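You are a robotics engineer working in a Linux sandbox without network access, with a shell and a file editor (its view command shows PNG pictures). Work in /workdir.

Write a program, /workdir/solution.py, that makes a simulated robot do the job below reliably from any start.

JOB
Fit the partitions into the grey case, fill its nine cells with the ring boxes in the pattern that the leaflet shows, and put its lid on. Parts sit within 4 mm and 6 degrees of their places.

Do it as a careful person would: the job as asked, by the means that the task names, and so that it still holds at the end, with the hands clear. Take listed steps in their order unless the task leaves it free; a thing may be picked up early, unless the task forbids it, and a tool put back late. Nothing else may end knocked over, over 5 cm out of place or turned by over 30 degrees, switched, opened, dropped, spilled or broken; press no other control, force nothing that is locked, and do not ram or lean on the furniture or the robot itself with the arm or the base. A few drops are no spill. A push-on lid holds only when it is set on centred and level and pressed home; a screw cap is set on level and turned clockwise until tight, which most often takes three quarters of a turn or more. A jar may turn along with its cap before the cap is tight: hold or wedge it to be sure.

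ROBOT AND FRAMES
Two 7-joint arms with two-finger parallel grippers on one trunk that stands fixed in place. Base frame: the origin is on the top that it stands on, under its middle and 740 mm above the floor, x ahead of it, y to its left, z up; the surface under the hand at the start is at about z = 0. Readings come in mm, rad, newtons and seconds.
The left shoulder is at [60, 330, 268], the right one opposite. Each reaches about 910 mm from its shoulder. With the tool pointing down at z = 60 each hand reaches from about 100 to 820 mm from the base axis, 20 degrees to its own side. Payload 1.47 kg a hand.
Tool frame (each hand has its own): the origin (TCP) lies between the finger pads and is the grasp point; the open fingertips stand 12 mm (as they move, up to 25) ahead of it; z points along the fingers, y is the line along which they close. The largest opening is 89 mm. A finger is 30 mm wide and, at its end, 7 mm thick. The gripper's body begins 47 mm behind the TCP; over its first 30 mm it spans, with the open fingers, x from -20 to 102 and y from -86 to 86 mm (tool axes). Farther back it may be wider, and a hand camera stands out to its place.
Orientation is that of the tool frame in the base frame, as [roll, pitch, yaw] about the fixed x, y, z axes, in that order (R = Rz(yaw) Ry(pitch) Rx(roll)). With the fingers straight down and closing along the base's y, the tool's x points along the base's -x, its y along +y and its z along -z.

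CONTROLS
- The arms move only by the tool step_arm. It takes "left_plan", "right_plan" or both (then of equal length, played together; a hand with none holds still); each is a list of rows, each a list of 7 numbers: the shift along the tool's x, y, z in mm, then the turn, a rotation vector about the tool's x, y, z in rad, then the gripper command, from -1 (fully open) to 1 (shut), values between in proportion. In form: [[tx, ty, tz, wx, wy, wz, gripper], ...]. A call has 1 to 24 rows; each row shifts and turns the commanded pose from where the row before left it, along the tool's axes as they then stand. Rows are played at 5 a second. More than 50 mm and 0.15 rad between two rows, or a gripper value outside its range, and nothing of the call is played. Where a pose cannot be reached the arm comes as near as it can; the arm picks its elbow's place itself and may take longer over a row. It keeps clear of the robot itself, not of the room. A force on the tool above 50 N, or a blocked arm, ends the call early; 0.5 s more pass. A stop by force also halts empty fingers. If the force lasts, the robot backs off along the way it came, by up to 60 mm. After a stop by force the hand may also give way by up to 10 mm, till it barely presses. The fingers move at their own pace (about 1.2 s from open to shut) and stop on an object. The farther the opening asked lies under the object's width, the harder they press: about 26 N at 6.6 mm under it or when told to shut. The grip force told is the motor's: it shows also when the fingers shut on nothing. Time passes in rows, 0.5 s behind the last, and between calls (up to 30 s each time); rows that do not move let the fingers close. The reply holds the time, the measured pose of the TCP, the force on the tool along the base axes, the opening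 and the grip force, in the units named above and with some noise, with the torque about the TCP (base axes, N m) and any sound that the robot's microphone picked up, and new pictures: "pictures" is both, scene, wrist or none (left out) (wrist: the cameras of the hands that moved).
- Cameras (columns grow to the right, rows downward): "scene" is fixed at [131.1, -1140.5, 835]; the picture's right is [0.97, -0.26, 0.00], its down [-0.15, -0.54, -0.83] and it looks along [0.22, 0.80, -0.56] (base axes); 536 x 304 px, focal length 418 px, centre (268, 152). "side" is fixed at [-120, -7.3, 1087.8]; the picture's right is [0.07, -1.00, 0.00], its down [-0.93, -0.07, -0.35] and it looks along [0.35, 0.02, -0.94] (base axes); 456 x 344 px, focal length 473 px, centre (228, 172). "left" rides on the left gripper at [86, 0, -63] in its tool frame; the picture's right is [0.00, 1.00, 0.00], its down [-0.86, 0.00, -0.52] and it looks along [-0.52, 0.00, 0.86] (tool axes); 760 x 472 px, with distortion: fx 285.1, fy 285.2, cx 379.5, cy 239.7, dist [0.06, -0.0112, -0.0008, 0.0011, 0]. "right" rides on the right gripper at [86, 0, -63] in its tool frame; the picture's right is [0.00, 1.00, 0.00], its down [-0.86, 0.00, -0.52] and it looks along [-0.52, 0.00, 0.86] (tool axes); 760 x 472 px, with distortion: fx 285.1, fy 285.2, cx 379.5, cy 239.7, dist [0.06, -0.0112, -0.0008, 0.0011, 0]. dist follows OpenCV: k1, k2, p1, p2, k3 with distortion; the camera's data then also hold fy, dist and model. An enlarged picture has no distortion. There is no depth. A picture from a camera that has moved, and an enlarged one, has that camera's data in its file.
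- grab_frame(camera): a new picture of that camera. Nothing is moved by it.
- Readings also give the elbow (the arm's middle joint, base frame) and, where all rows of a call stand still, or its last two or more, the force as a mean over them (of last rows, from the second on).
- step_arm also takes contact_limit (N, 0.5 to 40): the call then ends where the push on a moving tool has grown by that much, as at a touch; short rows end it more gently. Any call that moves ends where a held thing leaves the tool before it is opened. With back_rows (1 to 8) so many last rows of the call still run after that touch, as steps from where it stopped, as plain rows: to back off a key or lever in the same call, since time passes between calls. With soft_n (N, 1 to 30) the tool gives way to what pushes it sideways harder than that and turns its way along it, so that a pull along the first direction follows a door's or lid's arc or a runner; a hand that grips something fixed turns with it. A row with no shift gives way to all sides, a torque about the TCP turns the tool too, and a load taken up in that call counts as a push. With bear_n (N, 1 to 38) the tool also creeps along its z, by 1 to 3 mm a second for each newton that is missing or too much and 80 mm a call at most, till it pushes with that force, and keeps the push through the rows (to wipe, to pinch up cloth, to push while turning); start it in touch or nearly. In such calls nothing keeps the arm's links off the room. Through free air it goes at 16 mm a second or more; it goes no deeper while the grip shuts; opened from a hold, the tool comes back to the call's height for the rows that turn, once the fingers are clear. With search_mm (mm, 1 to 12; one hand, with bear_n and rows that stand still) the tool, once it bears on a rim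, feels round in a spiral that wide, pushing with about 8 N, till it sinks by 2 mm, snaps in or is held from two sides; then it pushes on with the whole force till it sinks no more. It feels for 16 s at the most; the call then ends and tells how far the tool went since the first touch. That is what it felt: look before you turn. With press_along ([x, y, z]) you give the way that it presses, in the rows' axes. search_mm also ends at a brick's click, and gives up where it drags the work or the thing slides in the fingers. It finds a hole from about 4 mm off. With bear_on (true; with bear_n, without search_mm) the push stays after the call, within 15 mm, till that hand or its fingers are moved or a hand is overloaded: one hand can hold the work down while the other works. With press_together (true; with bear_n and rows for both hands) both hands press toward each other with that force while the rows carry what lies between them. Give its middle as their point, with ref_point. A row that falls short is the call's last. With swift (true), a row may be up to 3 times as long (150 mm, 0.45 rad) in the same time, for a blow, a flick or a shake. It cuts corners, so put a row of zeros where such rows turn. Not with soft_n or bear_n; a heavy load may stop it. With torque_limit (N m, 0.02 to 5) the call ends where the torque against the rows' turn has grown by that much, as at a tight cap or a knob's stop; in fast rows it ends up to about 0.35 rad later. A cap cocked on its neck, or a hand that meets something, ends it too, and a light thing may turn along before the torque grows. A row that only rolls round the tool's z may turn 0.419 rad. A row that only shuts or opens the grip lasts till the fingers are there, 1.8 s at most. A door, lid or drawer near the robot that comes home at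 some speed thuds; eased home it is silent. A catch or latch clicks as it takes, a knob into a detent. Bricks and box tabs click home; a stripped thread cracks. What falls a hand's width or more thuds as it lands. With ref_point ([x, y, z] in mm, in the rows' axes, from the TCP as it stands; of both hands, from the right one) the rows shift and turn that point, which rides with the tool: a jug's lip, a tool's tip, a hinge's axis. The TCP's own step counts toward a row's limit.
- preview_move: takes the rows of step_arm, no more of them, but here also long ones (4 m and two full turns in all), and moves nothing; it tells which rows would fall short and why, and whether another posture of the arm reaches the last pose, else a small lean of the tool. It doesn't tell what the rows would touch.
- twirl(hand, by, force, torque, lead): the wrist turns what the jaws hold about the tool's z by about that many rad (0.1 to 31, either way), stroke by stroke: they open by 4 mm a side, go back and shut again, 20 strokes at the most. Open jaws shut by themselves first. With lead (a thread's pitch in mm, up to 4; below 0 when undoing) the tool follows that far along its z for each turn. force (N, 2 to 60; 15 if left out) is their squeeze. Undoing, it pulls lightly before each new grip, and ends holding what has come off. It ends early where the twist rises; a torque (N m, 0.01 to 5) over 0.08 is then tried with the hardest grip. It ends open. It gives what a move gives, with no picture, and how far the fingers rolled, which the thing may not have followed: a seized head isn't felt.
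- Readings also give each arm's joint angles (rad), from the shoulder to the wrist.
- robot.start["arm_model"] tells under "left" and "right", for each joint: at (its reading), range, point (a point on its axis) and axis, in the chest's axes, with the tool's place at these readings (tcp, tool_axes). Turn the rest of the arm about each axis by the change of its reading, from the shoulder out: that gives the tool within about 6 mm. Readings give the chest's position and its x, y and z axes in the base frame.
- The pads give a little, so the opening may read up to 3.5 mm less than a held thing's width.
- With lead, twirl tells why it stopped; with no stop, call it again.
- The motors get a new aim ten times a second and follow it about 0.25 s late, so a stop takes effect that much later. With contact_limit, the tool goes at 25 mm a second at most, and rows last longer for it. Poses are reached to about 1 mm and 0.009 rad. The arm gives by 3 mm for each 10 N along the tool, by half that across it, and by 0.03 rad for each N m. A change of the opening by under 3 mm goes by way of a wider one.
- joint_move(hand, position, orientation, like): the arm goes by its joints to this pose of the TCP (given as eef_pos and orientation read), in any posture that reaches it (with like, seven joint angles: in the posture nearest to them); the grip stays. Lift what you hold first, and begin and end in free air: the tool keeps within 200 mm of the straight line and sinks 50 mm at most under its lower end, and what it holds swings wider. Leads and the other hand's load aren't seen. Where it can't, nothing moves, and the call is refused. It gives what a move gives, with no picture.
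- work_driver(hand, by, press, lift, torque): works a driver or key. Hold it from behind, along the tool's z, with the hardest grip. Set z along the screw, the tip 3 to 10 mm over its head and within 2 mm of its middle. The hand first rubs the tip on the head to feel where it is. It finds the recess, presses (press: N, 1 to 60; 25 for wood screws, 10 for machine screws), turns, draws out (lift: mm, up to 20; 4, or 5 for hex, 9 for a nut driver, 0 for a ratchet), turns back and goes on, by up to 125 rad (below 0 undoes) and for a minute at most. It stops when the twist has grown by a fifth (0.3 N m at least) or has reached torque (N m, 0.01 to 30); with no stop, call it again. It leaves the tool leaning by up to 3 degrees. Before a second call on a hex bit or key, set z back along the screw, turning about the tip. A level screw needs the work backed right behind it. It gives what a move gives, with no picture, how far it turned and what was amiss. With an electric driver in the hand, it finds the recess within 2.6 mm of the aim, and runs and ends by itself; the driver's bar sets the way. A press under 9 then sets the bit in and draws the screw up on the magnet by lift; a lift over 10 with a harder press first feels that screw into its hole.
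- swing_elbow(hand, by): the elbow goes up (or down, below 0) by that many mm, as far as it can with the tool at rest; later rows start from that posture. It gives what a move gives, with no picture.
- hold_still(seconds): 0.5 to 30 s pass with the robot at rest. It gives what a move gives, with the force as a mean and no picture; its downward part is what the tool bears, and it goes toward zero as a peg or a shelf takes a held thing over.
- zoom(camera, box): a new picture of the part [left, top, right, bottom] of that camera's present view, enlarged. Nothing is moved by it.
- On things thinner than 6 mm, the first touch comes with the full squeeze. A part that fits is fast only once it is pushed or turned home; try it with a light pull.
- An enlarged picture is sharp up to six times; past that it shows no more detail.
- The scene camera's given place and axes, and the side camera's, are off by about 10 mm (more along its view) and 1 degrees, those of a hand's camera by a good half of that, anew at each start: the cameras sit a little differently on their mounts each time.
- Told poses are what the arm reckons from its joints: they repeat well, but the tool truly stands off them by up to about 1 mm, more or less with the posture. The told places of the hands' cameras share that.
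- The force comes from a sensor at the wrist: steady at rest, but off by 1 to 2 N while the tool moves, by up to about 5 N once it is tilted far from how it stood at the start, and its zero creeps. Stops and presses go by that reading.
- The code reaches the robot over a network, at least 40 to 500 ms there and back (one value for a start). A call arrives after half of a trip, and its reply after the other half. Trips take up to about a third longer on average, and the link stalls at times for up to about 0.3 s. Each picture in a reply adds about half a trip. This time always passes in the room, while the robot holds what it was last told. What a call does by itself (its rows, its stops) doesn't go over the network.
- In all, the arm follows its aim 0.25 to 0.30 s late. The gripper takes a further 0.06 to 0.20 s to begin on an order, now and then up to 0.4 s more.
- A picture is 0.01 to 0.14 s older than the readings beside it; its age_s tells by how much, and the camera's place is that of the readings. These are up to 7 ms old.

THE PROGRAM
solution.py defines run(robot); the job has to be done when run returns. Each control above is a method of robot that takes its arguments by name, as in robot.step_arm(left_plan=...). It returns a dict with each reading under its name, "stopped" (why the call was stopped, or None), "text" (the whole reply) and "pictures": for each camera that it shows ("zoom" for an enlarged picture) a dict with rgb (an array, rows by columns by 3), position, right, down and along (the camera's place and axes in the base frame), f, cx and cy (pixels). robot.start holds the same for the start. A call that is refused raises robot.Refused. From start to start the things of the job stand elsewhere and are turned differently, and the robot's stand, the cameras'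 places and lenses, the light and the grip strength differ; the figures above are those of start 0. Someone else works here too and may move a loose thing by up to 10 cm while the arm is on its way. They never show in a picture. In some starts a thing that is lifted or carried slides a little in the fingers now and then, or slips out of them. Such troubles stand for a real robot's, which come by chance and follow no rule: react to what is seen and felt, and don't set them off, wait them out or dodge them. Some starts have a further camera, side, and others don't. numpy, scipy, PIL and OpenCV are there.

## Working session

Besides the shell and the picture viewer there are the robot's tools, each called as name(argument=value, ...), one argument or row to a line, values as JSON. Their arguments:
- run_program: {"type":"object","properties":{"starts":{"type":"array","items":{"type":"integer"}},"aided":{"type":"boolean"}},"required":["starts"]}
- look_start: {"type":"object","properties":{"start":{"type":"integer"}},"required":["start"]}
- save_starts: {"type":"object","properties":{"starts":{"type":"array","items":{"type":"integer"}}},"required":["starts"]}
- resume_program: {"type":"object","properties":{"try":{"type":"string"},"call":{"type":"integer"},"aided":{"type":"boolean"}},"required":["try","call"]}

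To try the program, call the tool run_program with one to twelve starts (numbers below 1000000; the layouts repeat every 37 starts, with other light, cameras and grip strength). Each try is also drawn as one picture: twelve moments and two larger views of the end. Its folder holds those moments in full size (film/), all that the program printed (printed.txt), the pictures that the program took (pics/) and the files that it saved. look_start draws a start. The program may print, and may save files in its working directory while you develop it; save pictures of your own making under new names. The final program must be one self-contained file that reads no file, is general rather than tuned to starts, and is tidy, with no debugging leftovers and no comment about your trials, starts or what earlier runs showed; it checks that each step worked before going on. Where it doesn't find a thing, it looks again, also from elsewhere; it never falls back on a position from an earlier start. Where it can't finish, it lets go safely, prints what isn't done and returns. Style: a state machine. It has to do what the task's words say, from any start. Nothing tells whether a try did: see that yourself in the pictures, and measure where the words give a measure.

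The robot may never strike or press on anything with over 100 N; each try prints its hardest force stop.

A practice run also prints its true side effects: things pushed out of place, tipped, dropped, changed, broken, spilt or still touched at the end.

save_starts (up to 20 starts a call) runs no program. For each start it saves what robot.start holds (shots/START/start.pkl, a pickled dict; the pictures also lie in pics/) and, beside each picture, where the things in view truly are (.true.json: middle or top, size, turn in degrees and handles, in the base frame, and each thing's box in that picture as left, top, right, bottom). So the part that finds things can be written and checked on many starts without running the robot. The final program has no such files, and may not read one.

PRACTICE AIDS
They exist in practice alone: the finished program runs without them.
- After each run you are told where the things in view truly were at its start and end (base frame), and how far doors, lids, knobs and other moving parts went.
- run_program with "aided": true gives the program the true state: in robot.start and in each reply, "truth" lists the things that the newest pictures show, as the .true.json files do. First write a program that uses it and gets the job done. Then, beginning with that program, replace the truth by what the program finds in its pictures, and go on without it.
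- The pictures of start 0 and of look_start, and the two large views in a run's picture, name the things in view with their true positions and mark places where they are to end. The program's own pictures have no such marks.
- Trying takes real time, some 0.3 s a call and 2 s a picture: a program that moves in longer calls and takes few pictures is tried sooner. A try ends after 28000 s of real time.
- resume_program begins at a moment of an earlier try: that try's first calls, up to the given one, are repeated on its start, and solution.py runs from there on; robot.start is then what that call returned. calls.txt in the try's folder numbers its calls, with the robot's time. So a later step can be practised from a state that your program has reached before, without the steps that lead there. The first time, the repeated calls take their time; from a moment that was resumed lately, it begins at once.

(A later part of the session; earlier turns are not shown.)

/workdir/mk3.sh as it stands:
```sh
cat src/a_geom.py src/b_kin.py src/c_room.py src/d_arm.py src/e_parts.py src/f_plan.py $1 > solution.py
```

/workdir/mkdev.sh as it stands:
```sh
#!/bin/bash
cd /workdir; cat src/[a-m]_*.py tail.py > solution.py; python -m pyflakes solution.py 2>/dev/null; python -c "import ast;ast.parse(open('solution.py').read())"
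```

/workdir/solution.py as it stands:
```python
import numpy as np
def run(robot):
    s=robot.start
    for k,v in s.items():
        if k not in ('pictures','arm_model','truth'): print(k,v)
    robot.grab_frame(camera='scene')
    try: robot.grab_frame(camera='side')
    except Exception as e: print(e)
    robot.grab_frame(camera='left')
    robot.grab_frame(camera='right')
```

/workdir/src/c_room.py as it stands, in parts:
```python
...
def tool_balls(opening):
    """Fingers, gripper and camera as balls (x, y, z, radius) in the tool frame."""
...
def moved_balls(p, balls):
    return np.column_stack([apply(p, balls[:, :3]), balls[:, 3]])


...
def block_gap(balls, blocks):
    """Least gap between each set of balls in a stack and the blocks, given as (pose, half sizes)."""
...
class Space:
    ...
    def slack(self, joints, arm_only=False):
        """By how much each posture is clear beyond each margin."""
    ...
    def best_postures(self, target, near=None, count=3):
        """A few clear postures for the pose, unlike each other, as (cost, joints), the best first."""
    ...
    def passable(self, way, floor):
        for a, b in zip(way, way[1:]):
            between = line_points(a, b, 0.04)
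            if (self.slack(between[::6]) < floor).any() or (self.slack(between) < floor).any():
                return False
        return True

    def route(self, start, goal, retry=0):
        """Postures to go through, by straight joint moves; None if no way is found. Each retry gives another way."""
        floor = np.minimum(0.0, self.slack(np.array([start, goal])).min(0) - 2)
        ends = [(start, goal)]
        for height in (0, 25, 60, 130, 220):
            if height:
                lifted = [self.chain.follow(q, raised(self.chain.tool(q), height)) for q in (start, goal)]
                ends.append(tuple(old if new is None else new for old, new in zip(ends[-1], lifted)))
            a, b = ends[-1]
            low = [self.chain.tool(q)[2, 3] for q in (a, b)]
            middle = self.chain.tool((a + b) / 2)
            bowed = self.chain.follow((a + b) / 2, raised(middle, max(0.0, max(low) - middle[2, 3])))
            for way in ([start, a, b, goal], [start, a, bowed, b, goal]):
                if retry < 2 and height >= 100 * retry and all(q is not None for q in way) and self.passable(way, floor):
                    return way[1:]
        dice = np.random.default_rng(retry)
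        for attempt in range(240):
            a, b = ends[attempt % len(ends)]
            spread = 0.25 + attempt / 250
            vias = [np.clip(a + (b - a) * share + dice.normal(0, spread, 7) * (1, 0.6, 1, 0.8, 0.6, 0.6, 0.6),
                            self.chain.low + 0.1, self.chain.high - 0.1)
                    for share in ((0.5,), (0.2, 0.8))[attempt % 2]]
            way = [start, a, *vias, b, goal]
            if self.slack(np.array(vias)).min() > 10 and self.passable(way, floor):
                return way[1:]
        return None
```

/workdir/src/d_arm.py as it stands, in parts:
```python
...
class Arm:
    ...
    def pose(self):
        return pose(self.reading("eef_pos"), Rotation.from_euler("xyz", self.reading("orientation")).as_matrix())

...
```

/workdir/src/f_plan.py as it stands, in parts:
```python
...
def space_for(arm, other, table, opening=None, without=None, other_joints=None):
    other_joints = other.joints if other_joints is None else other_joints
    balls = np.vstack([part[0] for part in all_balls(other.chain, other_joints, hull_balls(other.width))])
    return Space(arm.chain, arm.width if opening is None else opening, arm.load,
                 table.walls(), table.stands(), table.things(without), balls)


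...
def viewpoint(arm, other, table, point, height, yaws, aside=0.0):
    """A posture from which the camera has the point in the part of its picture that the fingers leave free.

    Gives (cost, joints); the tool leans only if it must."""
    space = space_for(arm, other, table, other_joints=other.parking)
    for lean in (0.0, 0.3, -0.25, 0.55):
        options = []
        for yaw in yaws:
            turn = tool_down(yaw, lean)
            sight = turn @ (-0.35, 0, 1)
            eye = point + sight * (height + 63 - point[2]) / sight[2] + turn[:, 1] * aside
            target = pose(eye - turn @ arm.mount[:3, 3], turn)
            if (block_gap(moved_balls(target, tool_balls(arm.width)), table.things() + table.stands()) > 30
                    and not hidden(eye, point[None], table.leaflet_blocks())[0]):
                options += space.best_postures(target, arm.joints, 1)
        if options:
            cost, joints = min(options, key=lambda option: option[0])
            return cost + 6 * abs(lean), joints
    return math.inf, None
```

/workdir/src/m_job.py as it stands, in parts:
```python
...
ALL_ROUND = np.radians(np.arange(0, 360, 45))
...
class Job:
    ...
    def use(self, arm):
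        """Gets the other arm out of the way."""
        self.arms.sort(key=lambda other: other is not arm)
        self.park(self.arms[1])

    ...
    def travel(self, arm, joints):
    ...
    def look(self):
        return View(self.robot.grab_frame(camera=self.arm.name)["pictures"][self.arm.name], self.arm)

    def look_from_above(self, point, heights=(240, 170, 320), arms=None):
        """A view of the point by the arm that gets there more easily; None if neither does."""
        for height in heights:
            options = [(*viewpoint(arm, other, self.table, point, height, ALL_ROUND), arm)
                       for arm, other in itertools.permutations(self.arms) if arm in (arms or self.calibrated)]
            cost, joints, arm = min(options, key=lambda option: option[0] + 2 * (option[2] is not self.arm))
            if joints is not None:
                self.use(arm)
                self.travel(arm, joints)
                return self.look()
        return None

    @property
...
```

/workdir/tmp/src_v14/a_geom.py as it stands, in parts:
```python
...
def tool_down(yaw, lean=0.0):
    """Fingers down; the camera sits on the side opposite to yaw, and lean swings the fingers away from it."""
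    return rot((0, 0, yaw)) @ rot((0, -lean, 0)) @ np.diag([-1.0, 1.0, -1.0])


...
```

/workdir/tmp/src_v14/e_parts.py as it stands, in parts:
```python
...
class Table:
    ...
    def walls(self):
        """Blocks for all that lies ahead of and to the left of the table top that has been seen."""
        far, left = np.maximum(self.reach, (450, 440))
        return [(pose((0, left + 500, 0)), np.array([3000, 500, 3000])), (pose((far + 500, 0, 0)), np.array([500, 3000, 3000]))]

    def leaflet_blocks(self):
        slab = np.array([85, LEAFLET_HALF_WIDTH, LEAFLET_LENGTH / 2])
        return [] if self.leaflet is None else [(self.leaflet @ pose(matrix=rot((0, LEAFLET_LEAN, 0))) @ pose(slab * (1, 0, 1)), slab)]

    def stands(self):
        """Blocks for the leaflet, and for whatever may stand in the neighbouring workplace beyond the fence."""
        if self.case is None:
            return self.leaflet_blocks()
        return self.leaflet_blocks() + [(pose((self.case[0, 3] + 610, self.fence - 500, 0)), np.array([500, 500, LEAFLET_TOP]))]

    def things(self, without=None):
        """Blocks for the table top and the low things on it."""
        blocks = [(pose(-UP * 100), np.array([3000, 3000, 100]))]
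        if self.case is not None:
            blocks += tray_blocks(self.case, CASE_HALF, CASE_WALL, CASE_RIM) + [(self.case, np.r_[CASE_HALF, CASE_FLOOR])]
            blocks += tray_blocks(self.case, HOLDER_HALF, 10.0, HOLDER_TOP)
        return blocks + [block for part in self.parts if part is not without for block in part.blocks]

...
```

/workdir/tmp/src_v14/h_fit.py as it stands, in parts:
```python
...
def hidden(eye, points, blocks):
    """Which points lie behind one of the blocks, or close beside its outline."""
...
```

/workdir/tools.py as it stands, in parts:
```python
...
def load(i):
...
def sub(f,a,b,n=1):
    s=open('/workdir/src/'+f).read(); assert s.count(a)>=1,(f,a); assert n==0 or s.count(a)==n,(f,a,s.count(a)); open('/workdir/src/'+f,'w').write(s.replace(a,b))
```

```bash
cd /workdir && python - <<'E'
from tools import sub
s=open('/workdir/src/c_room.py').read()
i=s.index("        dice = np.random.default_rng(retry)")
s=s[:i]+'''        trees = [[[end[0], lifted] for lifted in end if self.passable([end[0], lifted], floor)] for end in zip(*ends)]
        way = self.wander(trees, floor, np.random.default_rng(retry))
        return None if way is None else self.shortened(way, floor)[1:]

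    def wander(self, trees, floor, dice):
        """Grows the lists of clear ways that lead out from both ends, ever more widely, till two of them meet."""
        start, goal = (tree[0][0] for tree in trees)
        for attempt in range(900):
            grown, other = trees[attempt % 2], trees[1 - attempt % 2]
            target = start + (goal - start) * dice.random() + dice.normal(0, 0.25 + min(1.2, attempt / 150), 7)
            target = np.clip(target, self.chain.low + 0.1, self.chain.high - 0.1)
            way = min(grown, key=lambda way: math.dist(way[-1], target))
            target = way[-1] + (target - way[-1]) * min(1.0, 1.2 / math.dist(way[-1], target))
            if self.slack(target[None]).min() > 5 and self.passable([way[-1], target], floor):
                grown.append(way + [target])
                rest = min(other, key=lambda way: math.dist(way[-1], target))
                if self.passable([target, rest[-1]], floor):
                    return (grown[-1] + rest[::-1])[::1 - 2 * (attempt % 2)]
        return None

    def shortened(self, way, floor):
        """The way without the postures that can be skipped; the lifted ones at its ends stay."""
        short, last = way[:2], 1
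        while last < len(way) - 2:
            last = next(i for i in range(len(way) - 2, last, -1) if i == last + 1 or self.passable([way[last], way[i]], floor))
            short.append(way[last])
        return short + way[-1:]
'''
open('/workdir/src/c_room.py','w').write(s)
sub('e_parts.py','''        """Blocks for all that lies ahead of and to the left of the table top that has been seen."""
        far, left = np.maximum(self.reach, (450, 440))
        return [(pose((0, left + 500, 0)), np.array([3000, 500, 3000])), (pose((far + 500, 0, 0)), np.array([500, 3000, 3000]))]
''','''        """Blocks for all that lies ahead of and to the left of the table top that has been seen, and behind the robot."""
        far, left = np.maximum(self.reach, (450, 440))
        return [(pose((0, left + 500, 0)), np.array([3000, 500, 3000]))] + [
            (pose((x, 0, 0)), np.array([500, 3000, 3000])) for x in (far + 500, -800)]
''')
s=open('/workdir/src/f_plan.py').read()
i=s.index("    Gives (cost, joints); the tool leans only")
s=s[:i]+'''    Gives (cost, joints); the tool leans only if the arm would be cramped otherwise."""
    space = space_for(arm, other, table, other_joints=other.parking)
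    best = math.inf, None
    for lean, yaw in itertools.product((0.0, 0.3, -0.25, 0.55), yaws):
        turn = tool_down(yaw, lean)
        sight = turn @ (-0.35, 0, 1)
        eye = point + sight * (height + 63 - point[2]) / sight[2] + turn[:, 1] * aside
        target = pose(eye - turn @ arm.mount[:3, 3], turn)
        if (best[0] > 7 * abs(lean) + 1 and not hidden(eye, point[None], table.leaflet_blocks())[0]
                and block_gap(moved_balls(target, tool_balls(arm.width)), table.things() + table.stands()) > 30):
            for cost, joints in space.best_postures(target, arm.joints, 1):
                best = min(best, (cost + 7 * abs(lean), joints), key=lambda option: option[0])
    return best
'''
open('/workdir/src/f_plan.py','w').write(s)
sub('m_job.py','''        for height in heights:
            options = [(*viewpoint(arm, other, self.table, point, height, ALL_ROUND), arm)
                       for arm, other in itertools.permutations(self.arms) if arm in (arms or self.calibrated)]
            cost, joints, arm = min(options, key=lambda option: option[0] + 2 * (option[2] is not self.arm))
            if joints is not None:
                self.use(arm)
                self.travel(arm, joints)
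                return self.look()
        return None
''','''        best = math.inf, None, None
        for (rank, height), (arm, other) in itertools.product(enumerate(heights), itertools.permutations(self.arms)):
            extra = 1.5 * rank + 2 * (arm is not self.arm)
            if arm in (arms or self.calibrated) and best[0] > extra + 1:
                cost, joints = viewpoint(arm, other, self.table, point, height, ALL_ROUND)
                best = min(best, (cost + extra, arm, joints), key=lambda option: option[0])
        if best[1] is None:
            return None
        self.use(best[1])
        self.travel(*best[1:])
        return self.look()
''')
E
cat > t_route2.py <<'E'
from dev import *
import pickle
sp,a,b,last=pickle.load(open('tmp/dead.pkl','rb'))
for r in range(4):
    t=time.time(); w=sp.route(a,b,r); print(r,None if w is None else len(w),time.time()-t)
rng=np.random.default_rng(0); Q=[]
while len(Q)<80:
    T=pose((rng.uniform(50,550),rng.uniform(-350,400),rng.uniform(110,260)),tool_down(rng.uniform(0,7),rng.choice([0,0,.3,-.3])))
    o=sp.best_postures(T)
    if o and sp.slack(o[0][1][None]).min()>-10: Q.append(o[rng.integers(len(o))])
res=[]
for (c1,a),(c2,b) in zip(Q[::2],Q[1::2]):
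    t=time.time(); w=sp.route(a,b); res.append((round(c1,1),round(c2,1),None if w is None else len(w),round(time.time()-t,1)))
print(res)
E
python t_route2.py
```

```text
0 8 0.567845344543457
1 8 0.2203049659729004
2 5 0.33324742317199707
3 7 0.3714778423309326
[(np.float64(0.6), np.float64(1.4), 4, 0.0), (np.float64(1.3), np.float64(0.4), 3, 0.0), (np.float64(2.3), np.float64(0.4), 3, 0.0), (np.float64(2.1), np.float64(1.7), 3, 0.0), (np.float64(1.2), np.float64(0.9), 3, 0.0), (np.float64(2.2), np.float64(3.4), 3, 0.0), (np.float64(5.6), np.float64(0.7), 3, 0.0), (np.float64(3.0), np.float64(1.2), 3, 0.0), (np.float64(2.4), np.float64(3.7), 3, 0.0), (np.float64(1.5), np.float64(1.3), 3, 0.0), (np.float64(0.8), np.float64(1.1), 4, 0.1), (np.float64(0.4), np.float64(0.2), 3, 0.0), (np.float64(2.6), np.float64(2.5), 3, 0.0), (np.float64(0.8), np.float64(2.1), 3, 0.0), (np.float64(3.1), np.float64(0.6), 3, 0.0), (np.float64(0.9), np.float64(0.3), 3, 0.0), (np.float64(1.3), np.float64(1.1), 3, 0.0), (np.float64(0.7), np.float64(0.4), 3, 0.0), (np.float64(1.6), np.float64(2.3), 3, 0.0), (np.float64(1.9), np.float64(5.3), 4, 0.1), (np.float64(0.8), np.float64(0.2), 3, 0.0), (np.float64(0.4), np.float64(0.5), 3, 0.0), (np.float64(0.5), np.float64(1.5), 5, 0.1), (np.float64(1.4), np.float64(2.9), 5, 0.1), (np.float64(0.3), np.float64(1.1), 3, 0.0), (np.float64(1.4), np.float64(0.3), 3, 0.0), (np.float64(0.7), np.float64(6.0), 4, 0.0), (np.float64(0.3), np.float64(0.7), 3, 0.0), (np.float64(2.5), np.float64(0.6), 3, 0.0), (np.float64(1.2), np.float64(0.6), 3, 0.0), (np.float64(5.3), np.float64(0.6), 3, 0.0), (np.float64(3.0), np.float64(0.7), 4, 0.1), (np.float64(0.6), np.float64(1.1), 4, 0.1), (np.float64(0.7), np.float64(0.5), 3, 0.0), (np.float64(1.2), np.float64(2.8), 3, 0.0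), (np.float64(0.4), np.float64(1.0), 3, 0.0), (np.float64(0.2), np.float64(0.7), 3, 0.0), (np.float64(2.5), np.float64(0.4), 3, 0.0), (np.float64(0.7), np.float64(0.4), 3, 0.0), (np.float64(0.4), np.float64(0.2), 3, 0.0)]
```

```bash
cd /workdir && ./mkdev.sh && (python fake.py "[16,12]" 2>&1 | cut -c1-300)
```

```text
16 seated 14 t 358 pics 66 real 41 [] ['The case is packed and its lid is on.']
12 seated 14 t 338 pics 66 real 48 [] ['The case is packed and its lid is on.']
```

run_program(
  starts=[86,90,61,67,57,58],
  aided=true,
)

```text
start 86: the program ran to its end; ended at 547 s after 276 calls; force stops 0; side effects: none; picture: runs/016_start86/film.png
truly, at the start (base frame, mm): long partition middle [229.0, -365.0, 17.0], turned -90.0 degrees; short partition middle [297.0, -365.0, 17.0], turned -90.0 degrees; long partition middle [263.0, -365.0, 17.0], turned -90.0 degrees; short partition middle [330.0, -357.0, 17.0], turned -90.0 degrees; red ring box middle [224.0, 170.0, 20.0], turned 179.0 degrees; green ring box middle [440.0, 251.0, 20.0], turned -159.0 degrees; blue ring box middle [265.0, 52.0, 20.0], turned -164.0 degrees; cream ring box middle [356.0, 181.0, 20.0], turned -145.0 degrees; yellow ring box middle [345.0, 95.0, 20.0], turned 8.0 degrees; cream ring box middle [121.0, 243.0, 20.0], turned -179.0 degrees; blue ring box middle [122.0, -44.0, 20.0], turned -61.0 degrees; green ring box middle [206.0, -146.0, 20.0], turned -134.0 degrees; red ring box middle [399.0, 326.0, 20.0], turned 81.0 degrees; window lid middle [530.0, -424.0, 24.0], turned -63.0 degrees; case leaflet middle [588.0, -36.0, 133.0], turned -84.0 degrees; trade case middle [365.0, -110.0, 13.0], turned -90.0 degrees
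truly, at the end (base frame, mm): long partition middle [336.0, -111.0, 14.0], turned -90.0 degrees; short partition middle [364.0, -145.0, 14.0], turned 0.0 degrees; long partition middle [392.0, -111.0, 14.0], turned -90.0 degrees; short partition middle [364.0, -77.0, 14.0], turned 0.0 degrees; red ring box middle [421.0, -179.0, 23.0], turned 90.0 degrees; green ring box middle [421.0, -112.0, 23.0], turned 90.0 degrees; blue ring box middle [420.0, -43.0, 23.0], turned 90.0 degrees; cream ring box middle [365.0, -44.0, 23.0], turned -90.0 degrees; yellow ring box middle [364.0, -111.0, 23.0], turned -90.0 degrees; cream ring box middle [364.0, -179.0, 23.0], turned 90.0 degrees; blue ring box middle [307.0, -179.0, 23.0], turned -90.0 degrees; green ring box middle [308.0, -111.0, 23.0], turned -90.0 degrees; red ring box middle [308.0, -43.0, 23.0], turned 90.0 degrees; window lid middle [365.0, -112.0, 41.0], turned 90.0 degrees
00 err [-0.9 -0.4] 0.02
    measure blue ring box: [419.7 -44.1  23. ] yaw -89.9 tilt 0.0 err [-0.3 -1.1  0. ] yaw 0.1
    in_place True: [-0.7  0.4  0. ] yaw 0.1 tilt 0.0
    measure green ring box: [ 420.1 -112.7   23. ] yaw -90.3 tilt 0.0 err [-0.9 -0.7  0. ] yaw -0.3
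    in_place True: [-1.4 -0.   0. ] yaw -0.3 tilt 0.0
    measure red ring box: [ 420.8 -179.6   23. ] yaw -89.4 tilt 0.0 err [-0.2 -0.6  0. ] yaw 0.6
    in_place True: [-0.2 -0.7  0. ] yaw 0.6 tilt 0.0
    measure cream ring box: [363.7 -44.8  23. ] yaw 90.1 tilt 0.0 err [-0.3 -0.8  0. ] yaw 0.1
    in_place True: [-1.4  0.3  0. ] yaw 0.1 tilt 0.0
    measure yellow ring box: [ 363.3 -111.4   23. ] yaw -90.4 tilt 0.0 err [-0.7 -0.4  0. ] yaw -0.4
    in_place True: [-0.   0.8  0. ] yaw -0.4 tilt 0.0
    measure cream ring box: [ 363.6 -180.3   23. ] yaw -89.9 tilt 0.0 err [-0.4 -0.3  0. ] yaw 0.1
    in_place True: [-0.9  0.5  0. ] yaw 0.1 tilt 0.0
    measure red ring box: [306.7 -43.7  23. ] yaw 90.0 tilt 0.0 err [-0.3 -0.7  0. ] yaw -0.0
    in_place True: [-0.3  1.3  0. ] yaw -0.0 tilt 0.0
    measure green ring box: [ 306.9 -112.    23. ] yaw 90.4 tilt 0.0 err [-0.1 -1.   0. ] yaw 0.4
    in_place True: [-0.6  1.2  0. ] yaw 0.3 tilt 0.0
    measure blue ring box: [ 306.6 -179.8   23. ] yaw 90.2 tilt 0.0 err [-0.4 -0.8  0. ] yaw 0.2
    in_place True: [-0.4  1.5  0. ] yaw 0.1 tilt 0.0
[512s #259] approach
    pic 73 call 262 tool [ 530.9 -426.9  130. ]
    measure lid: [ 529.1 -425.8   14. ] yaw 117.3 tilt 0.0 err [-0.9 -1.8  0. ] yaw 0.3
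    saw 0, known 14
[519s #262] reach
    pic 74 call 264 tool [ 528.  -426.2   55.6]
    measure lid: [ 529.  -425.7   14. ] yaw 117.3 tilt 0.0 err [-1.  -1.7  0. ] yaw 0.3
[523s #264] grasp
[528s #266] carry
[535s #269] line_up
    pic 75 call 271 tool [ 364.1 -112.8  106.5]
    held: [ 364.1 -112.2   65.7] yaw -89.9 tilt 0.4 err [ 0.1 -0.2  0.7] yaw 0.1 vs expected [-0.6 -0.1  1.2] yaw 0.2 tilt 0.3
[536s #271] set_lid
    lowered: gap 1.2 F [-3.6 -1.  11.7] T [-3. 26.  1.]
[540s #272] release
[543s #274] verify
    pic 76 call 275 tool [ 364.2 -113.5  127.1]
    measure lid: [ 364.5 -112.1   32. ] yaw -90.0 tilt 0.3 err [-0.5 -0.1  1. ] yaw 0.0
    in_place True: [-0.7 -0.4  1. ] yaw 0.0 tilt 0.3
[543s #275] choose
    -> lid at (0, 0) in the case: right cost 1.3 from [ 364.5 -112.1   32. ] yaw -90.0 tilt 0.3 grasp [ 0.   0.  41.5] w 22.0 open 40.0 tilt 0
[543s #275] finish
The case is packed and its lid is on.
END t 546 calls 276 pics 77 cpu 54

start 90: the program ran to its end; ended at 502 s after 278 calls; force stops 0; side effects: none; picture: runs/016_start90/film.png
truly, at the start (base frame, mm): long partition middle [179.0, -365.0, 17.0], turned -90.0 degrees; short partition middle [247.0, -365.0, 17.0], turned -90.0 degrees; long partition middle [213.0, -365.0, 17.0], turned -90.0 degrees; short partition middle [281.0, -365.0, 17.0], turned -90.0 degrees; red ring box middle [118.0, 99.0, 20.0], turned -8.0 degrees; green ring box middle [437.0, 303.0, 20.0], turned 65.0 degrees; blue ring box middle [238.0, 343.0, 20.0], turned -35.0 degrees; cream ring box middle [212.0, 47.0, 20.0], turned 4.0 degrees; yellow ring box middle [39.0, 195.0, 20.0], turned 1.0 degrees; cream ring box middle [406.0, 207.0, 20.0], turned 15.0 degrees; blue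 ring box middle [142.0, -84.0, 20.0], turned 87.0 degrees; green ring box middle [345.0, 80.0, 20.0], turned -13.0 degrees; red ring box middle [425.0, 64.0, 20.0], turned 14.0 degrees; window lid middle [496.0, -436.0, 24.0], turned 173.0 degrees; trade case middle [315.0, -110.0, 13.0], turned -90.0 degrees; case leaflet middle [580.0, -26.0, 133.0], turned -90.0 degrees
truly, at the end (base frame, mm): long partition middle [288.0, -109.0, 14.0], turned 90.0 degrees; short partition middle [316.0, -144.0, 14.0], turned 0.0 degrees; long partition middle [344.0, -109.0, 14.0], turned -90.0 degrees; short partition middle [316.0, -75.0, 14.0], turned 0.0 degrees; red ring box middle [259.0, -39.0, 23.0], turned -90.0 degrees; green ring box middle [261.0, -110.0, 23.0], turned -90.0 degrees; blue ring box middle [261.0, -177.0, 23.0], turned -90.0 degrees; cream ring box middle [316.0, -42.0, 23.0], turned -90.0 degrees; yellow ring box middle [317.0, -109.0, 23.0], turned 90.0 degrees; cream ring box middle [317.0, -177.0, 23.0], turned -90.0 degrees; blue ring box middle [373.0, -41.0, 23.0], turned 90.0 degrees; green ring box middle [373.0, -111.0, 23.0], turned -90.0 degrees; red ring box middle [373.0, -179.0, 23.0], turned 90.0 degrees; window lid middle [315.0, -109.0, 41.0], turned -90.0 degrees
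0.4] 0.04 err [-0.7  0.4] -0.15
    measure blue ring box: [372.6 -40.4  23. ] yaw 89.8 tilt 0.0 err [-0.4  0.6  0. ] yaw -0.2
    in_place True: [ 1.3 -1.2  0. ] yaw -0.1 tilt 0.0
    measure green ring box: [ 372.6 -111.3   23. ] yaw 89.5 tilt 0.0 err [-0.4 -0.3  0. ] yaw -0.5
    in_place True: [-1.5 -1.4  0. ] yaw -0.3 tilt 0.0
    measure red ring box: [ 371.8 -179.5   23. ] yaw 90.2 tilt 0.0 err [-1.2 -0.5  0. ] yaw 0.2
    in_place True: [-1.7 -0.7  0. ] yaw 0.3 tilt 0.0
    measure cream ring box: [315.7 -42.2  23. ] yaw -90.0 tilt 0.0 err [-0.3 -0.2  0. ] yaw -0.0
    in_place True: [-0.6 -0.3  0. ] yaw 0.1 tilt 0.0
    measure yellow ring box: [ 316.1 -108.9   23. ] yaw 90.2 tilt 0.0 err [-0.9  0.1  0. ] yaw 0.2
    in_place True: [ 0.7 -0.9  0. ] yaw 0.4 tilt 0.0
    measure cream ring box: [ 316.7 -177.3   23. ] yaw -89.9 tilt 0.0 err [-0.3 -0.3  0. ] yaw 0.1
    in_place True: [ 0.3 -1.7  0. ] yaw 0.3 tilt 0.0
    measure red ring box: [259.  -38.9  23. ] yaw 90.2 tilt 0.0 err [-0.   0.1  0. ] yaw 0.2
    in_place True: [2.5 0.5 0. ] yaw 0.3 tilt 0.0
    measure green ring box: [ 260.2 -109.8   23. ] yaw -89.7 tilt 0.0 err [-0.8  0.2  0. ] yaw 0.3
    in_place True: [-0.3 -0.9  0. ] yaw 0.4 tilt 0.0
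    measure blue ring box: [ 260.6 -177.6   23. ] yaw 89.8 tilt 0.0 err [-0.4  0.4  0. ] yaw -0.2
    in_place True: [-0.1 -1.5  0. ] yaw -0.0 tilt 0.0
[472s #261] approach
    pic 70 call 264 tool [ 498.6 -436.2  130.9]
    measure lid: [ 497.  -435.2   14. ] yaw 172.8 tilt 0.0 err [1.  0.8 0. ] yaw -0.2
    saw 0, known 14
[478s #264] reach
    pic 71 call 266 tool [ 498.2 -434.2   55.3]
    measure lid: [ 497.2 -435.6   14. ] yaw 172.8 tilt 0.0 err [1.2 0.4 0. ] yaw -0.2
[483s #266] grasp
[487s #268] carry
[492s #271] line_up
    pic 72 call 273 tool [ 315.7 -108.5  107.2]
    held: [ 316.4 -108.7   62.3] yaw -90.3 tilt 0.5 err [1.4 2.3 0.3] yaw -0.3 vs expected [ 0.3  0.8 -2.9] yaw 0.0 tilt 0.6
[494s #273] set_lid
    lowered: gap 0.8 F [-4.1 -3.1 13.3] T [-29.   7.  -5.]
[497s #274] release
[499s #276] verify
    pic 73 call 277 tool [ 314.3 -108.5  131.1]
    measure lid: [ 315.5 -108.1   31.9] yaw -90.3 tilt 0.3 err [0.5 0.9 0.9] yaw -0.3
    in_place True: [ 1.5 -0.3  0.9] yaw -0.2 tilt 0.3
[499s #277] choose
    -> lid at (0, 0) in the case: right cost 1.3 from [ 315.5 -108.1   31.9] yaw -90.3 tilt 0.3 grasp [ 0.   0.  41.5] w 22.0 open 40.0 tilt 0
[499s #277] finish
The case is packed and its lid is on.
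END t 502 calls 278 pics 74 cpu 53

start 61: the program ran to its end; ended at 456 s after 250 calls; force stops 0; side effects: none; picture: runs/016_start61/film.png
truly, at the start (base frame, mm): long partition middle [179.0, -315.0, 17.0], turned -90.0 degrees; short partition middle [247.0, -315.0, 17.0], turned -90.0 degrees; long partition middle [213.0, -315.0, 17.0], turned -90.0 degrees; short partition middle [281.0, -315.0, 17.0], turned -90.0 degrees; red ring box middle [353.0, 174.0, 20.0], turned 170.0 degrees; green ring box middle [110.0, 228.0, 20.0], turned -145.0 degrees; blue ring box middle [132.0, -151.0, 20.0], turned -170.0 degrees; cream ring box middle [402.0, 356.0, 20.0], turned 130.0 degrees; yellow ring box middle [394.0, 104.0, 20.0], turned 28.0 degrees; cream ring box middle [262.0, 284.0, 20.0], turned -2.0 degrees; blue ring box middle [267.0, 383.0, 20.0], turned -21.0 degrees; green ring box middle [143.0, -58.0, 20.0], turned 39.0 degrees; red ring box middle [229.0, 130.0, 20.0], turned 125.0 degrees; window lid middle [454.0, -333.0, 24.0], turned -162.0 degrees; case leaflet middle [565.0, 78.0, 133.0], turned -89.0 degrees; keeper disc middle [395.0, -565.0, 8.0], turned -90.0 degrees
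truly, at the end (base frame, mm): long partition middle [286.0, -60.0, 14.0], turned 90.0 degrees; short partition middle [314.0, -93.0, 14.0], turned 0.0 degrees; long partition middle [342.0, -60.0, 14.0], turned -90.0 degrees; short partition middle [314.0, -26.0, 14.0], turned 0.0 degrees; red ring box middle [370.0, -127.0, 23.0], turned 90.0 degrees; green ring box middle [258.0, -60.0, 23.0], turned -90.0 degrees; blue ring box middle [371.0, 8.0, 23.0], turned -90.0 degrees; cream ring box middle [314.0, 10.0, 23.0], turned 90.0 degrees; yellow ring box middle [315.0, -59.0, 23.0], turned 90.0 degrees; cream ring box middle [315.0, -128.0, 23.0], turned -90.0 degrees; blue ring box middle [258.0, -128.0, 23.0], turned -91.0 degrees; green ring box middle [371.0, -60.0, 23.0], turned 90.0 degrees; red ring box middle [259.0, 10.0, 23.0], turned 90.0 degrees; window lid middle [314.0, -61.0, 41.0], turned -90.0 degrees
x: [370.2 -60.   23. ] yaw 90.0 tilt 0.0 err [-0.8  0.   0. ] yaw -0.0
    in_place True: [-0.2 -0.5  0. ] yaw 0.2 tilt 0.0
    measure red ring box: [ 369.3 -127.    23. ] yaw 89.8 tilt 0.0 err [-0.7  0.   0. ] yaw -0.2
    in_place True: [0.8 0.2 0. ] yaw 0.0 tilt 0.0
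    measure cream ring box: [313.6  10.2  23. ] yaw 89.4 tilt 0.0 err [-0.4  0.2  0. ] yaw -0.6
    in_place True: [1.8 0.3 0. ] yaw -0.4 tilt 0.0
    measure yellow ring box: [314.2 -58.3  23. ] yaw 90.0 tilt 0.0 err [-0.8 -0.3  0. ] yaw 0.0
    in_place True: [ 1.3 -0.5  0. ] yaw 0.2 tilt 0.0
    measure cream ring box: [ 314.  -127.5   23. ] yaw -90.3 tilt 0.0 err [-1.  -0.5  0. ] yaw -0.3
    in_place True: [ 0.1 -0.5  0. ] yaw -0.1 tilt 0.0
    measure red ring box: [257.6  10.8  23. ] yaw 90.1 tilt 0.0 err [-0.4 -0.2  0. ] yaw 0.1
    in_place True: [2.2 0.3 0. ] yaw 0.3 tilt 0.0
    measure green ring box: [256.8 -59.2  23. ] yaw 90.1 tilt 0.0 err [-1.2 -0.2  0. ] yaw 0.1
    in_place True: [0.2 0.9 0. ] yaw 0.3 tilt 0.0
    measure blue ring box: [ 257.3 -127.9   23. ] yaw 89.2 tilt 0.0 err [-0.7  0.1  0. ] yaw 0.2
    in_place True: [-0.5  0.2  0. ] yaw -0.6 tilt 0.0
[425s #233] approach
    pic 67 call 236 tool [ 451.8 -334.6  130.5]
    measure lid: [ 452.9 -333.9   14. ] yaw 17.7 tilt 0.0 err [-1.1 -0.9  0. ] yaw -0.3
    saw 2, known 14
[430s #236] reach
    pic 68 call 238 tool [ 451.1 -333.7   55.5]
    measure lid: [ 453.3 -333.9   14. ] yaw 17.8 tilt 0.0 err [-0.7 -0.9  0. ] yaw -0.2
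[434s #238] grasp
[439s #240] carry
[444s #243] line_up
    pic 69 call 245 tool [312.6 -61.  106.4]
    held: [313.4 -58.6  65.5] yaw 89.9 tilt 0.2 err [-0.6  0.4  0.5] yaw -0.1 vs expected [ 1.9 -0.8  0.8] yaw -0.1 tilt 0.4
[446s #245] set_lid
    #246 stopped step_arm: stopped in row 12 (right hand): the force on the tool changed by as much as was asked; the commanded pose now lies on the row's line, as far along as the tool got pos [313.7 -62.3  72.9] F [0.  0.6 0.5] w 22.0
    lowered: gap 1.0 F [0.  0.6 0.5] T [-8.  0. -2.]
[449s #246] release
[452s #248] verify
    pic 70 call 249 tool [311.2 -62.9 132.4]
    measure lid: [313.1 -60.6  31.5] yaw 89.8 tilt 0.3 err [-0.9  0.4  0.5] yaw -0.2
    in_place True: [-1.1  0.5  0.5] yaw -0.0 tilt 0.3
[452s #249] choose
    -> lid at (0, 0) in the case: right cost 1.2 from [313.1 -60.6  31.5] yaw 89.8 tilt 0.3 grasp [ 0.   0.  41.5] w 22.0 open 40.0 tilt 0
[452s #249] finish
The case is packed and its lid is on.
END t 456 calls 250 pics 71 cpu 48

start 67: the program ran to its end; ended at 456 s after 241 calls; force stops 0; side effects: none; picture: runs/016_start67/film.png
truly, at the start (base frame, mm): long partition middle [179.0, -315.0, 17.0], turned -90.0 degrees; short partition middle [247.0, -315.0, 17.0], turned -90.0 degrees; long partition middle [213.0, -315.0, 17.0], turned -90.0 degrees; short partition middle [281.0, -315.0, 17.0], turned -90.0 degrees; red ring box middle [273.0, 293.0, 20.0], turned 25.0 degrees; green ring box middle [386.0, 422.0, 20.0], turned -28.0 degrees; blue ring box middle [312.0, 189.0, 20.0], turned -108.0 degrees; cream ring box middle [231.0, 126.0, 20.0], turned -169.0 degrees; yellow ring box middle [127.0, 190.0, 20.0], turned 126.0 degrees; cream ring box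 middle [412.0, 152.0, 20.0], turned 161.0 degrees; blue ring box middle [133.0, -3.0, 20.0], turned -66.0 degrees; green ring box middle [78.0, -169.0, 20.0], turned -177.0 degrees; red ring box middle [174.0, 305.0, 20.0], turned -161.0 degrees; window lid middle [463.0, -345.0, 24.0], turned -149.0 degrees; case leaflet middle [571.0, 52.0, 133.0], turned -93.0 degrees; trade case middle [315.0, -60.0, 13.0], turned -90.0 degrees
truly, at the end (base frame, mm): long partition middle [286.0, -59.0, 14.0], turned 90.0 degrees; short partition middle [314.0, -93.0, 14.0], turned 0.0 degrees; long partition middle [342.0, -59.0, 14.0], turned -90.0 degrees; short partition middle [314.0, -25.0, 14.0], turned 0.0 degrees; red ring box middle [369.0, -126.0, 23.0], turned 90.0 degrees; green ring box middle [259.0, -61.0, 23.0], turned -90.0 degrees; blue ring box middle [371.0, 8.0, 23.0], turned -90.0 degrees; cream ring box middle [315.0, -129.0, 23.0], turned 90.0 degrees; yellow ring box middle [317.0, -59.0, 23.0], turned 90.0 degrees; cream ring box middle [315.0, 10.0, 23.0], turned 90.0 degrees; blue ring box middle [259.0, -128.0, 23.0], turned -90.0 degrees; green ring box middle [371.0, -61.0, 23.0], turned -90.0 degrees; red ring box middle [258.0, 10.0, 23.0], turned -90.0 degrees; window lid middle [314.0, -58.0, 41.0], turned -90.0 degrees
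box: [370.1 -60.5  23. ] yaw 90.2 tilt 0.0 err [-0.9  0.5  0. ] yaw 0.2
    in_place True: [-1.1 -0.7  0. ] yaw 0.1 tilt 0.0
    measure red ring box: [ 368.6 -126.5   23. ] yaw 90.0 tilt 0.0 err [-0.4 -0.5  0. ] yaw 0.0
    in_place True: [0.9 0.9 0. ] yaw -0.1 tilt 0.0
    measure cream ring box: [313.7   9.7  23. ] yaw 90.4 tilt 0.0 err [-1.3  0.7  0. ] yaw 0.4
    in_place True: [ 1.2 -0.5  0. ] yaw 0.3 tilt 0.0
    measure yellow ring box: [316.  -59.4  23. ] yaw 90.5 tilt 0.0 err [-1.  -0.4  0. ] yaw 0.5
    in_place True: [ 0.1 -2.6  0. ] yaw 0.3 tilt 0.0
    measure cream ring box: [ 313.8 -129.4   23. ] yaw -89.5 tilt 0.0 err [-1.2 -0.4  0. ] yaw 0.5
    in_place True: [-1.9 -0.3  0. ] yaw 0.4 tilt 0.0
    measure red ring box: [256.2  10.   23. ] yaw 90.3 tilt 0.0 err [-1.8  0.   0. ] yaw 0.3
    in_place True: [1.7 1.  0. ] yaw 0.2 tilt 0.0
    measure green ring box: [257.7 -60.9  23. ] yaw 90.2 tilt 0.0 err [-1.3  0.1  0. ] yaw 0.2
    in_place True: [-1.3 -0.3  0. ] yaw 0.1 tilt 0.0
    measure blue ring box: [ 258.  -128.6   23. ] yaw 90.0 tilt 0.0 err [-1.  -0.6  0. ] yaw 0.0
    in_place True: [-0.9 -0.5  0. ] yaw -0.1 tilt 0.0
[420s #224] approach
    pic 65 call 227 tool [ 463.2 -345.1  130.7]
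    measure lid: [ 461.9 -344.4   14. ] yaw 30.9 tilt 0.0 err [-1.1  0.6  0. ] yaw -0.1
    saw 0, known 14
[428s #227] reach
    pic 66 call 229 tool [ 461.8 -344.3   55.9]
    measure lid: [ 462.3 -344.6   14. ] yaw 30.9 tilt 0.0 err [-0.7  0.4  0. ] yaw -0.1
[433s #229] grasp
[438s #231] carry
[443s #234] line_up
    pic 67 call 236 tool [312.5 -59.2 106.9]
    held: [312.3 -59.9  66. ] yaw 90.2 tilt 0.2 err [-0.7 -0.9  1. ] yaw 0.2 vs expected [-0.8  0.2  0.9] yaw -0.2 tilt 0.2
[444s #236] set_lid
    #237 stopped step_arm: stopped in row 12 (right hand): the force on the tool changed by as much as was asked; the commanded pose now lies on the row's line, as far along as the tool got pos [313.8 -59.   72.7] F [-0.4 -0.9  1.1] w 22.0
    lowered: gap 0.7 F [-0.4 -0.9  1.1] T [5. 7. 0.]
[448s #237] release
[450s #239] verify
    pic 68 call 240 tool [313.5 -58.  133. ]
    measure lid: [312.9 -58.8  31.9] yaw 90.1 tilt 0.2 err [-1.1 -0.8  0.9] yaw 0.1
    in_place True: [0.8 0.4 0.9] yaw 0.0 tilt 0.2
[450s #240] choose
    -> lid at (0, 0) in the case: right cost 2.0 from [312.9 -58.8  31.9] yaw 90.1 tilt 0.2 grasp [ 0.   0.  41.5] w 22.0 open 40.0 tilt 0
[450s #240] finish
The case is packed and its lid is on.
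END t 456 calls 241 pics 69 cpu 44

start 57: the program ran to its end; ended at 416 s after 231 calls; force stops 0; side effects: none; picture: runs/016_start57/film.png
truly, at the start (base frame, mm): long partition middle [179.0, 135.0, 17.0], turned -90.0 degrees; short partition middle [247.0, 135.0, 17.0], turned -90.0 degrees; long partition middle [213.0, 135.0, 17.0], turned -90.0 degrees; short partition middle [281.0, 135.0, 17.0], turned -90.0 degrees; red ring box middle [17.0, 454.0, 20.0], turned -81.0 degrees; green ring box middle [430.0, 774.0, 20.0], turned -115.0 degrees; blue ring box middle [218.0, 569.0, 20.0], turned 73.0 degrees; cream ring box middle [400.0, 693.0, 20.0], turned -61.0 degrees; yellow ring box middle [367.0, 600.0, 20.0], turned -72.0 degrees; cream ring box middle [149.0, 792.0, 20.0], turned 178.0 degrees; blue ring box middle [111.0, 466.0, 20.0], turned -121.0 degrees; green ring box middle [210.0, 691.0, 20.0], turned -165.0 degrees; red ring box middle [18.0, 602.0, 20.0], turned 38.0 degrees; window lid middle [455.0, 69.0, 24.0], turned -153.0 degrees; keeper disc middle [395.0, -115.0, 8.0], turned -90.0 degrees; reel platter middle [290.0, -115.0, 12.0], turned -90.0 degrees
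truly, at the end (base frame, mm): long partition middle [287.0, 391.0, 14.0], turned 90.0 degrees; short partition middle [314.0, 357.0, 14.0], turned 0.0 degrees; long partition middle [343.0, 391.0, 14.0], turned -90.0 degrees; short partition middle [315.0, 425.0, 14.0], turned 0.0 degrees; red ring box middle [258.0, 459.0, 23.0], turned -90.0 degrees; green ring box middle [258.0, 393.0, 23.0], turned -90.0 degrees; blue ring box middle [370.0, 459.0, 23.0], turned 90.0 degrees; cream ring box middle [314.0, 459.0, 23.0], turned -90.0 degrees; yellow ring box middle [314.0, 390.0, 23.0], turned -90.0 degrees; cream ring box middle [317.0, 322.0, 23.0], turned 91.0 degrees; blue ring box middle [260.0, 323.0, 23.0], turned 90.0 degrees; green ring box middle [370.0, 393.0, 23.0], turned 90.0 degrees; red ring box middle [372.0, 323.0, 23.0], turned -90.0 degrees; window lid middle [316.0, 392.0, 41.0], turned -90.0 degrees; tape feed leaflet middle [589.0, -330.0, 133.0], turned -90.0 degrees; case leaflet middle [573.0, 488.0, 133.0], turned -89.0 degrees
  measure green ring box: [368.8 392.9  23. ] yaw -89.9 tilt 0.0 err [-1.2 -0.1  0. ] yaw 0.1
    in_place True: [2.  0.8 0. ] yaw 0.2 tilt 0.0
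    measure red ring box: [370.3 322.6  23. ] yaw -90.1 tilt 0.0 err [-1.7 -0.4  0. ] yaw -0.1
    in_place True: [-0.3 -0.7  0. ] yaw -0.0 tilt 0.0
    measure cream ring box: [312.8 459.1  23. ] yaw 90.2 tilt 0.0 err [-1.2  0.1  0. ] yaw 0.2
    in_place True: [0.2 0.9 0. ] yaw 0.3 tilt 0.0
    measure yellow ring box: [312.2 389.6  23. ] yaw 90.1 tilt 0.0 err [-0.8 -0.4  0. ] yaw 0.1
    in_place True: [-1.3  1.4  0. ] yaw 0.1 tilt 0.0
    measure cream ring box: [315.2 322.2  23. ] yaw -89.1 tilt 0.0 err [-0.8  0.2  0. ] yaw -0.1
    in_place True: [-0.7 -1.7  0. ] yaw 1.0 tilt 0.0
    measure red ring box: [256.5 459.6  23. ] yaw 90.2 tilt 0.0 err [-1.5 -0.4  0. ] yaw 0.2
    in_place True: [0.6 1.2 0. ] yaw 0.3 tilt 0.0
    measure green ring box: [256.2 392.4  23. ] yaw 89.9 tilt 0.0 err [-0.8 -0.6  0. ] yaw -0.1
    in_place True: [1.4 1.4 0. ] yaw 0.0 tilt 0.0
    measure blue ring box: [258.5 323.   23. ] yaw -89.9 tilt 0.0 err [-0.5  0.   0. ] yaw 0.1
    in_place True: [ 0. -1.  0.] yaw 0.2 tilt 0.0
[386s #214] approach
    pic 61 call 217 tool [454.5  71.  130.4]
    measure lid: [453.4  69.9  14. ] yaw 26.5 tilt 0.0 err [-1.6  0.9  0. ] yaw -0.5
    saw 0, known 14
[390s #217] reach
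    pic 62 call 219 tool [454.4  70.3  55.8]
    measure lid: [453.4  70.   14. ] yaw 26.5 tilt 0.0 err [-1.6  1.   0. ] yaw -0.5
[396s #219] grasp
[400s #221] carry
[405s #224] line_up
    pic 63 call 226 tool [315.1 392.1 106.8]
    held: [313.3 390.4  65.6] yaw 90.0 tilt 0.3 err [-0.7 -0.6  0.6] yaw 0.0 vs expected [-0.8  1.8  0.7] yaw -0.0 tilt 0.4
[406s #226] set_lid
    #227 stopped step_arm: stopped in row 12 (left hand): the force on the tool changed by as much as was asked; the commanded pose now lies on the row's line, as far along as the tool got pos [315.7 392.   72.9] F [-0.8 -1.   0.5] w 22.1
    lowered: gap 0.7 F [-0.8 -1.   0.5] T [ 9. -6.  2.]
[410s #227] release
[412s #229] verify
    pic 64 call 230 tool [316.4 394.2 133.1]
    measure lid: [315.1 391.6  32.4] yaw 90.0 tilt 0.4 err [-0.9 -0.4  1.4] yaw 0.0
    in_place True: [ 0.7 -1.4  1.4] yaw 0.1 tilt 0.4
[412s #230] choose
    -> lid at (0, 0) in the case: left cost 1.7 from [315.1 391.6  32.4] yaw 90.0 tilt 0.4 grasp [ 0.   0.  41.5] w 22.0 open 40.0 tilt 0
[412s #230] finish
The case is packed and its lid is on.
END t 416 calls 231 pics 65 cpu 43

start 58: the program ran to its end; ended at 525 s after 282 calls; force stops 0; side effects: none; picture: runs/016_start58/film.png
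truly, at the start (base frame, mm): long partition middle [179.0, -265.0, 17.0], turned -90.0 degrees; short partition middle [247.0, -265.0, 17.0], turned -90.0 degrees; long partition middle [213.0, -265.0, 17.0], turned -90.0 degrees; short partition middle [281.0, -265.0, 17.0], turned -90.0 degrees; red ring box middle [145.0, -25.0, 20.0], turned 164.0 degrees; green ring box middle [242.0, 423.0, 20.0], turned -22.0 degrees; blue ring box middle [140.0, 118.0, 20.0], turned -70.0 degrees; cream ring box middle [353.0, 449.0, 20.0], turned 177.0 degrees; yellow ring box middle [400.0, 177.0, 20.0], turned -38.0 degrees; cream ring box middle [380.0, 301.0, 20.0], turned -60.0 degrees; blue ring box middle [295.0, 193.0, 20.0], turned 6.0 degrees; green ring box middle [226.0, 241.0, 20.0], turned -99.0 degrees; red ring box middle [224.0, 340.0, 20.0], turned 103.0 degrees; window lid middle [515.0, -326.0, 24.0], turned 158.0 degrees; trade case middle [315.0, -10.0, 13.0], turned -90.0 degrees; case leaflet middle [574.0, 54.0, 133.0], turned -90.0 degrees
truly, at the end (base frame, mm): long partition middle [287.0, -11.0, 14.0], turned -90.0 degrees; short partition middle [316.0, -45.0, 14.0], turned 0.0 degrees; long partition middle [343.0, -11.0, 14.0], turned -90.0 degrees; short partition middle [315.0, 23.0, 14.0], turned 0.0 degrees; red ring box middle [371.0, -80.0, 23.0], turned 90.0 degrees; green ring box middle [258.0, -10.0, 23.0], turned -90.0 degrees; blue ring box middle [371.0, 56.0, 23.0], turned -90.0 degrees; cream ring box middle [315.0, -79.0, 23.0], turned 90.0 degrees; yellow ring box middle [315.0, -11.0, 23.0], turned -90.0 degrees; cream ring box middle [317.0, 57.0, 23.0], turned -90.0 degrees; blue ring box middle [258.0, -79.0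, 23.0], turned -90.0 degrees; green ring box middle [372.0, -10.0, 23.0], turned -90.0 degrees; red ring box middle [261.0, 57.0, 23.0], turned 90.0 degrees; window lid middle [316.0, -11.0, 41.0], turned -90.0 degrees
e moved [ 0.2 -0.1] 0.05 err [ 0.4 -1.6] -0.18
    measure blue ring box: [371.   54.9  23. ] yaw 89.6 tilt 0.0 err [ 1.  -1.1  0. ] yaw -0.4
    in_place True: [-1.4  0.5  0. ] yaw -0.2 tilt 0.0
    measure green ring box: [372.1 -11.3  23. ] yaw 89.3 tilt 0.0 err [ 0.1 -1.3  0. ] yaw -0.7
    in_place True: [ 0.4 -0.7  0. ] yaw -0.5 tilt 0.0
    measure red ring box: [371.  -81.4  23. ] yaw 89.4 tilt 0.0 err [-0.  -1.4  0. ] yaw -0.6
    in_place True: [-1.6  0.2  0. ] yaw -0.4 tilt 0.0
    measure cream ring box: [317.1  56.1  23. ] yaw 89.4 tilt 0.0 err [ 0.1 -0.9  0. ] yaw -0.6
    in_place True: [-0.4 -1.5  0. ] yaw -0.4 tilt 0.0
    measure yellow ring box: [315.6 -11.6  23. ] yaw 89.8 tilt 0.0 err [ 0.6 -0.6  0. ] yaw -0.2
    in_place True: [-0.1 -0.2  0. ] yaw -0.0 tilt 0.0
    measure cream ring box: [314.9 -79.6  23. ] yaw 89.6 tilt 0.0 err [-0.1 -0.6  0. ] yaw -0.4
    in_place True: [-0.   0.3  0. ] yaw -0.2 tilt 0.0
    measure red ring box: [261.6  55.8  23. ] yaw 89.8 tilt 0.0 err [ 0.6 -0.2  0. ] yaw -0.2
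    in_place True: [-0.8 -2.   0. ] yaw 0.0 tilt 0.0
    measure green ring box: [258.7 -10.9  23. ] yaw 90.1 tilt 0.0 err [ 0.7 -0.9  0. ] yaw 0.1
    in_place True: [0.5 0.7 0. ] yaw 0.3 tilt 0.0
    measure blue ring box: [258.5 -80.   23. ] yaw -90.4 tilt 0.0 err [ 0.5 -1.   0. ] yaw -0.4
    in_place True: [-0.6  0.7  0. ] yaw -0.2 tilt 0.0
[492s #264] approach
    pic 75 call 267 tool [ 512.2 -330.9  129.8]
    measure lid: [ 515.4 -326.7   14. ] yaw 158.0 tilt 0.0 err [ 0.4 -0.7  0. ] yaw -0.0
    saw 0, known 14
[497s #267] reach
    pic 76 call 269 tool [ 515.2 -329.    55.2]
    measure lid: [ 515.3 -326.7   14. ] yaw 158.0 tilt 0.0 err [ 0.3 -0.7  0. ] yaw -0.0
[502s #269] grasp
[507s #271] carry
[514s #275] line_up
    pic 77 call 277 tool [315.7 -12.1 107. ]
    held: [315.  -12.6  66.3] yaw -90.2 tilt 0.3 err [-0.  -0.6  1.3] yaw -0.2 vs expected [ 0.  -0.7  0.9] yaw 0.0 tilt 0.1
[515s #277] set_lid
    lowered: gap 0.8 F [-1.3 -1.8 10.9] T [-12.   7.  -1.]
[519s #278] release
[522s #280] verify
    pic 78 call 281 tool [316.5 -12.2 127.2]
    measure lid: [316.7 -11.6  32.1] yaw -90.2 tilt 0.2 err [ 0.7 -0.6  1.1] yaw -0.2
    in_place True: [-0.  -1.4  1.1] yaw -0.0 tilt 0.2
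[522s #281] choose
    -> lid at (0, 0) in the case: right cost 1.2 from [316.7 -11.6  32.1] yaw -90.2 tilt 0.2 grasp [ 0.   0.  41.5] w 22.0 open 40.0 tilt 0
[522s #281] finish
The case is packed and its lid is on.
END t 525 calls 282 pics 79 cpu 48
```

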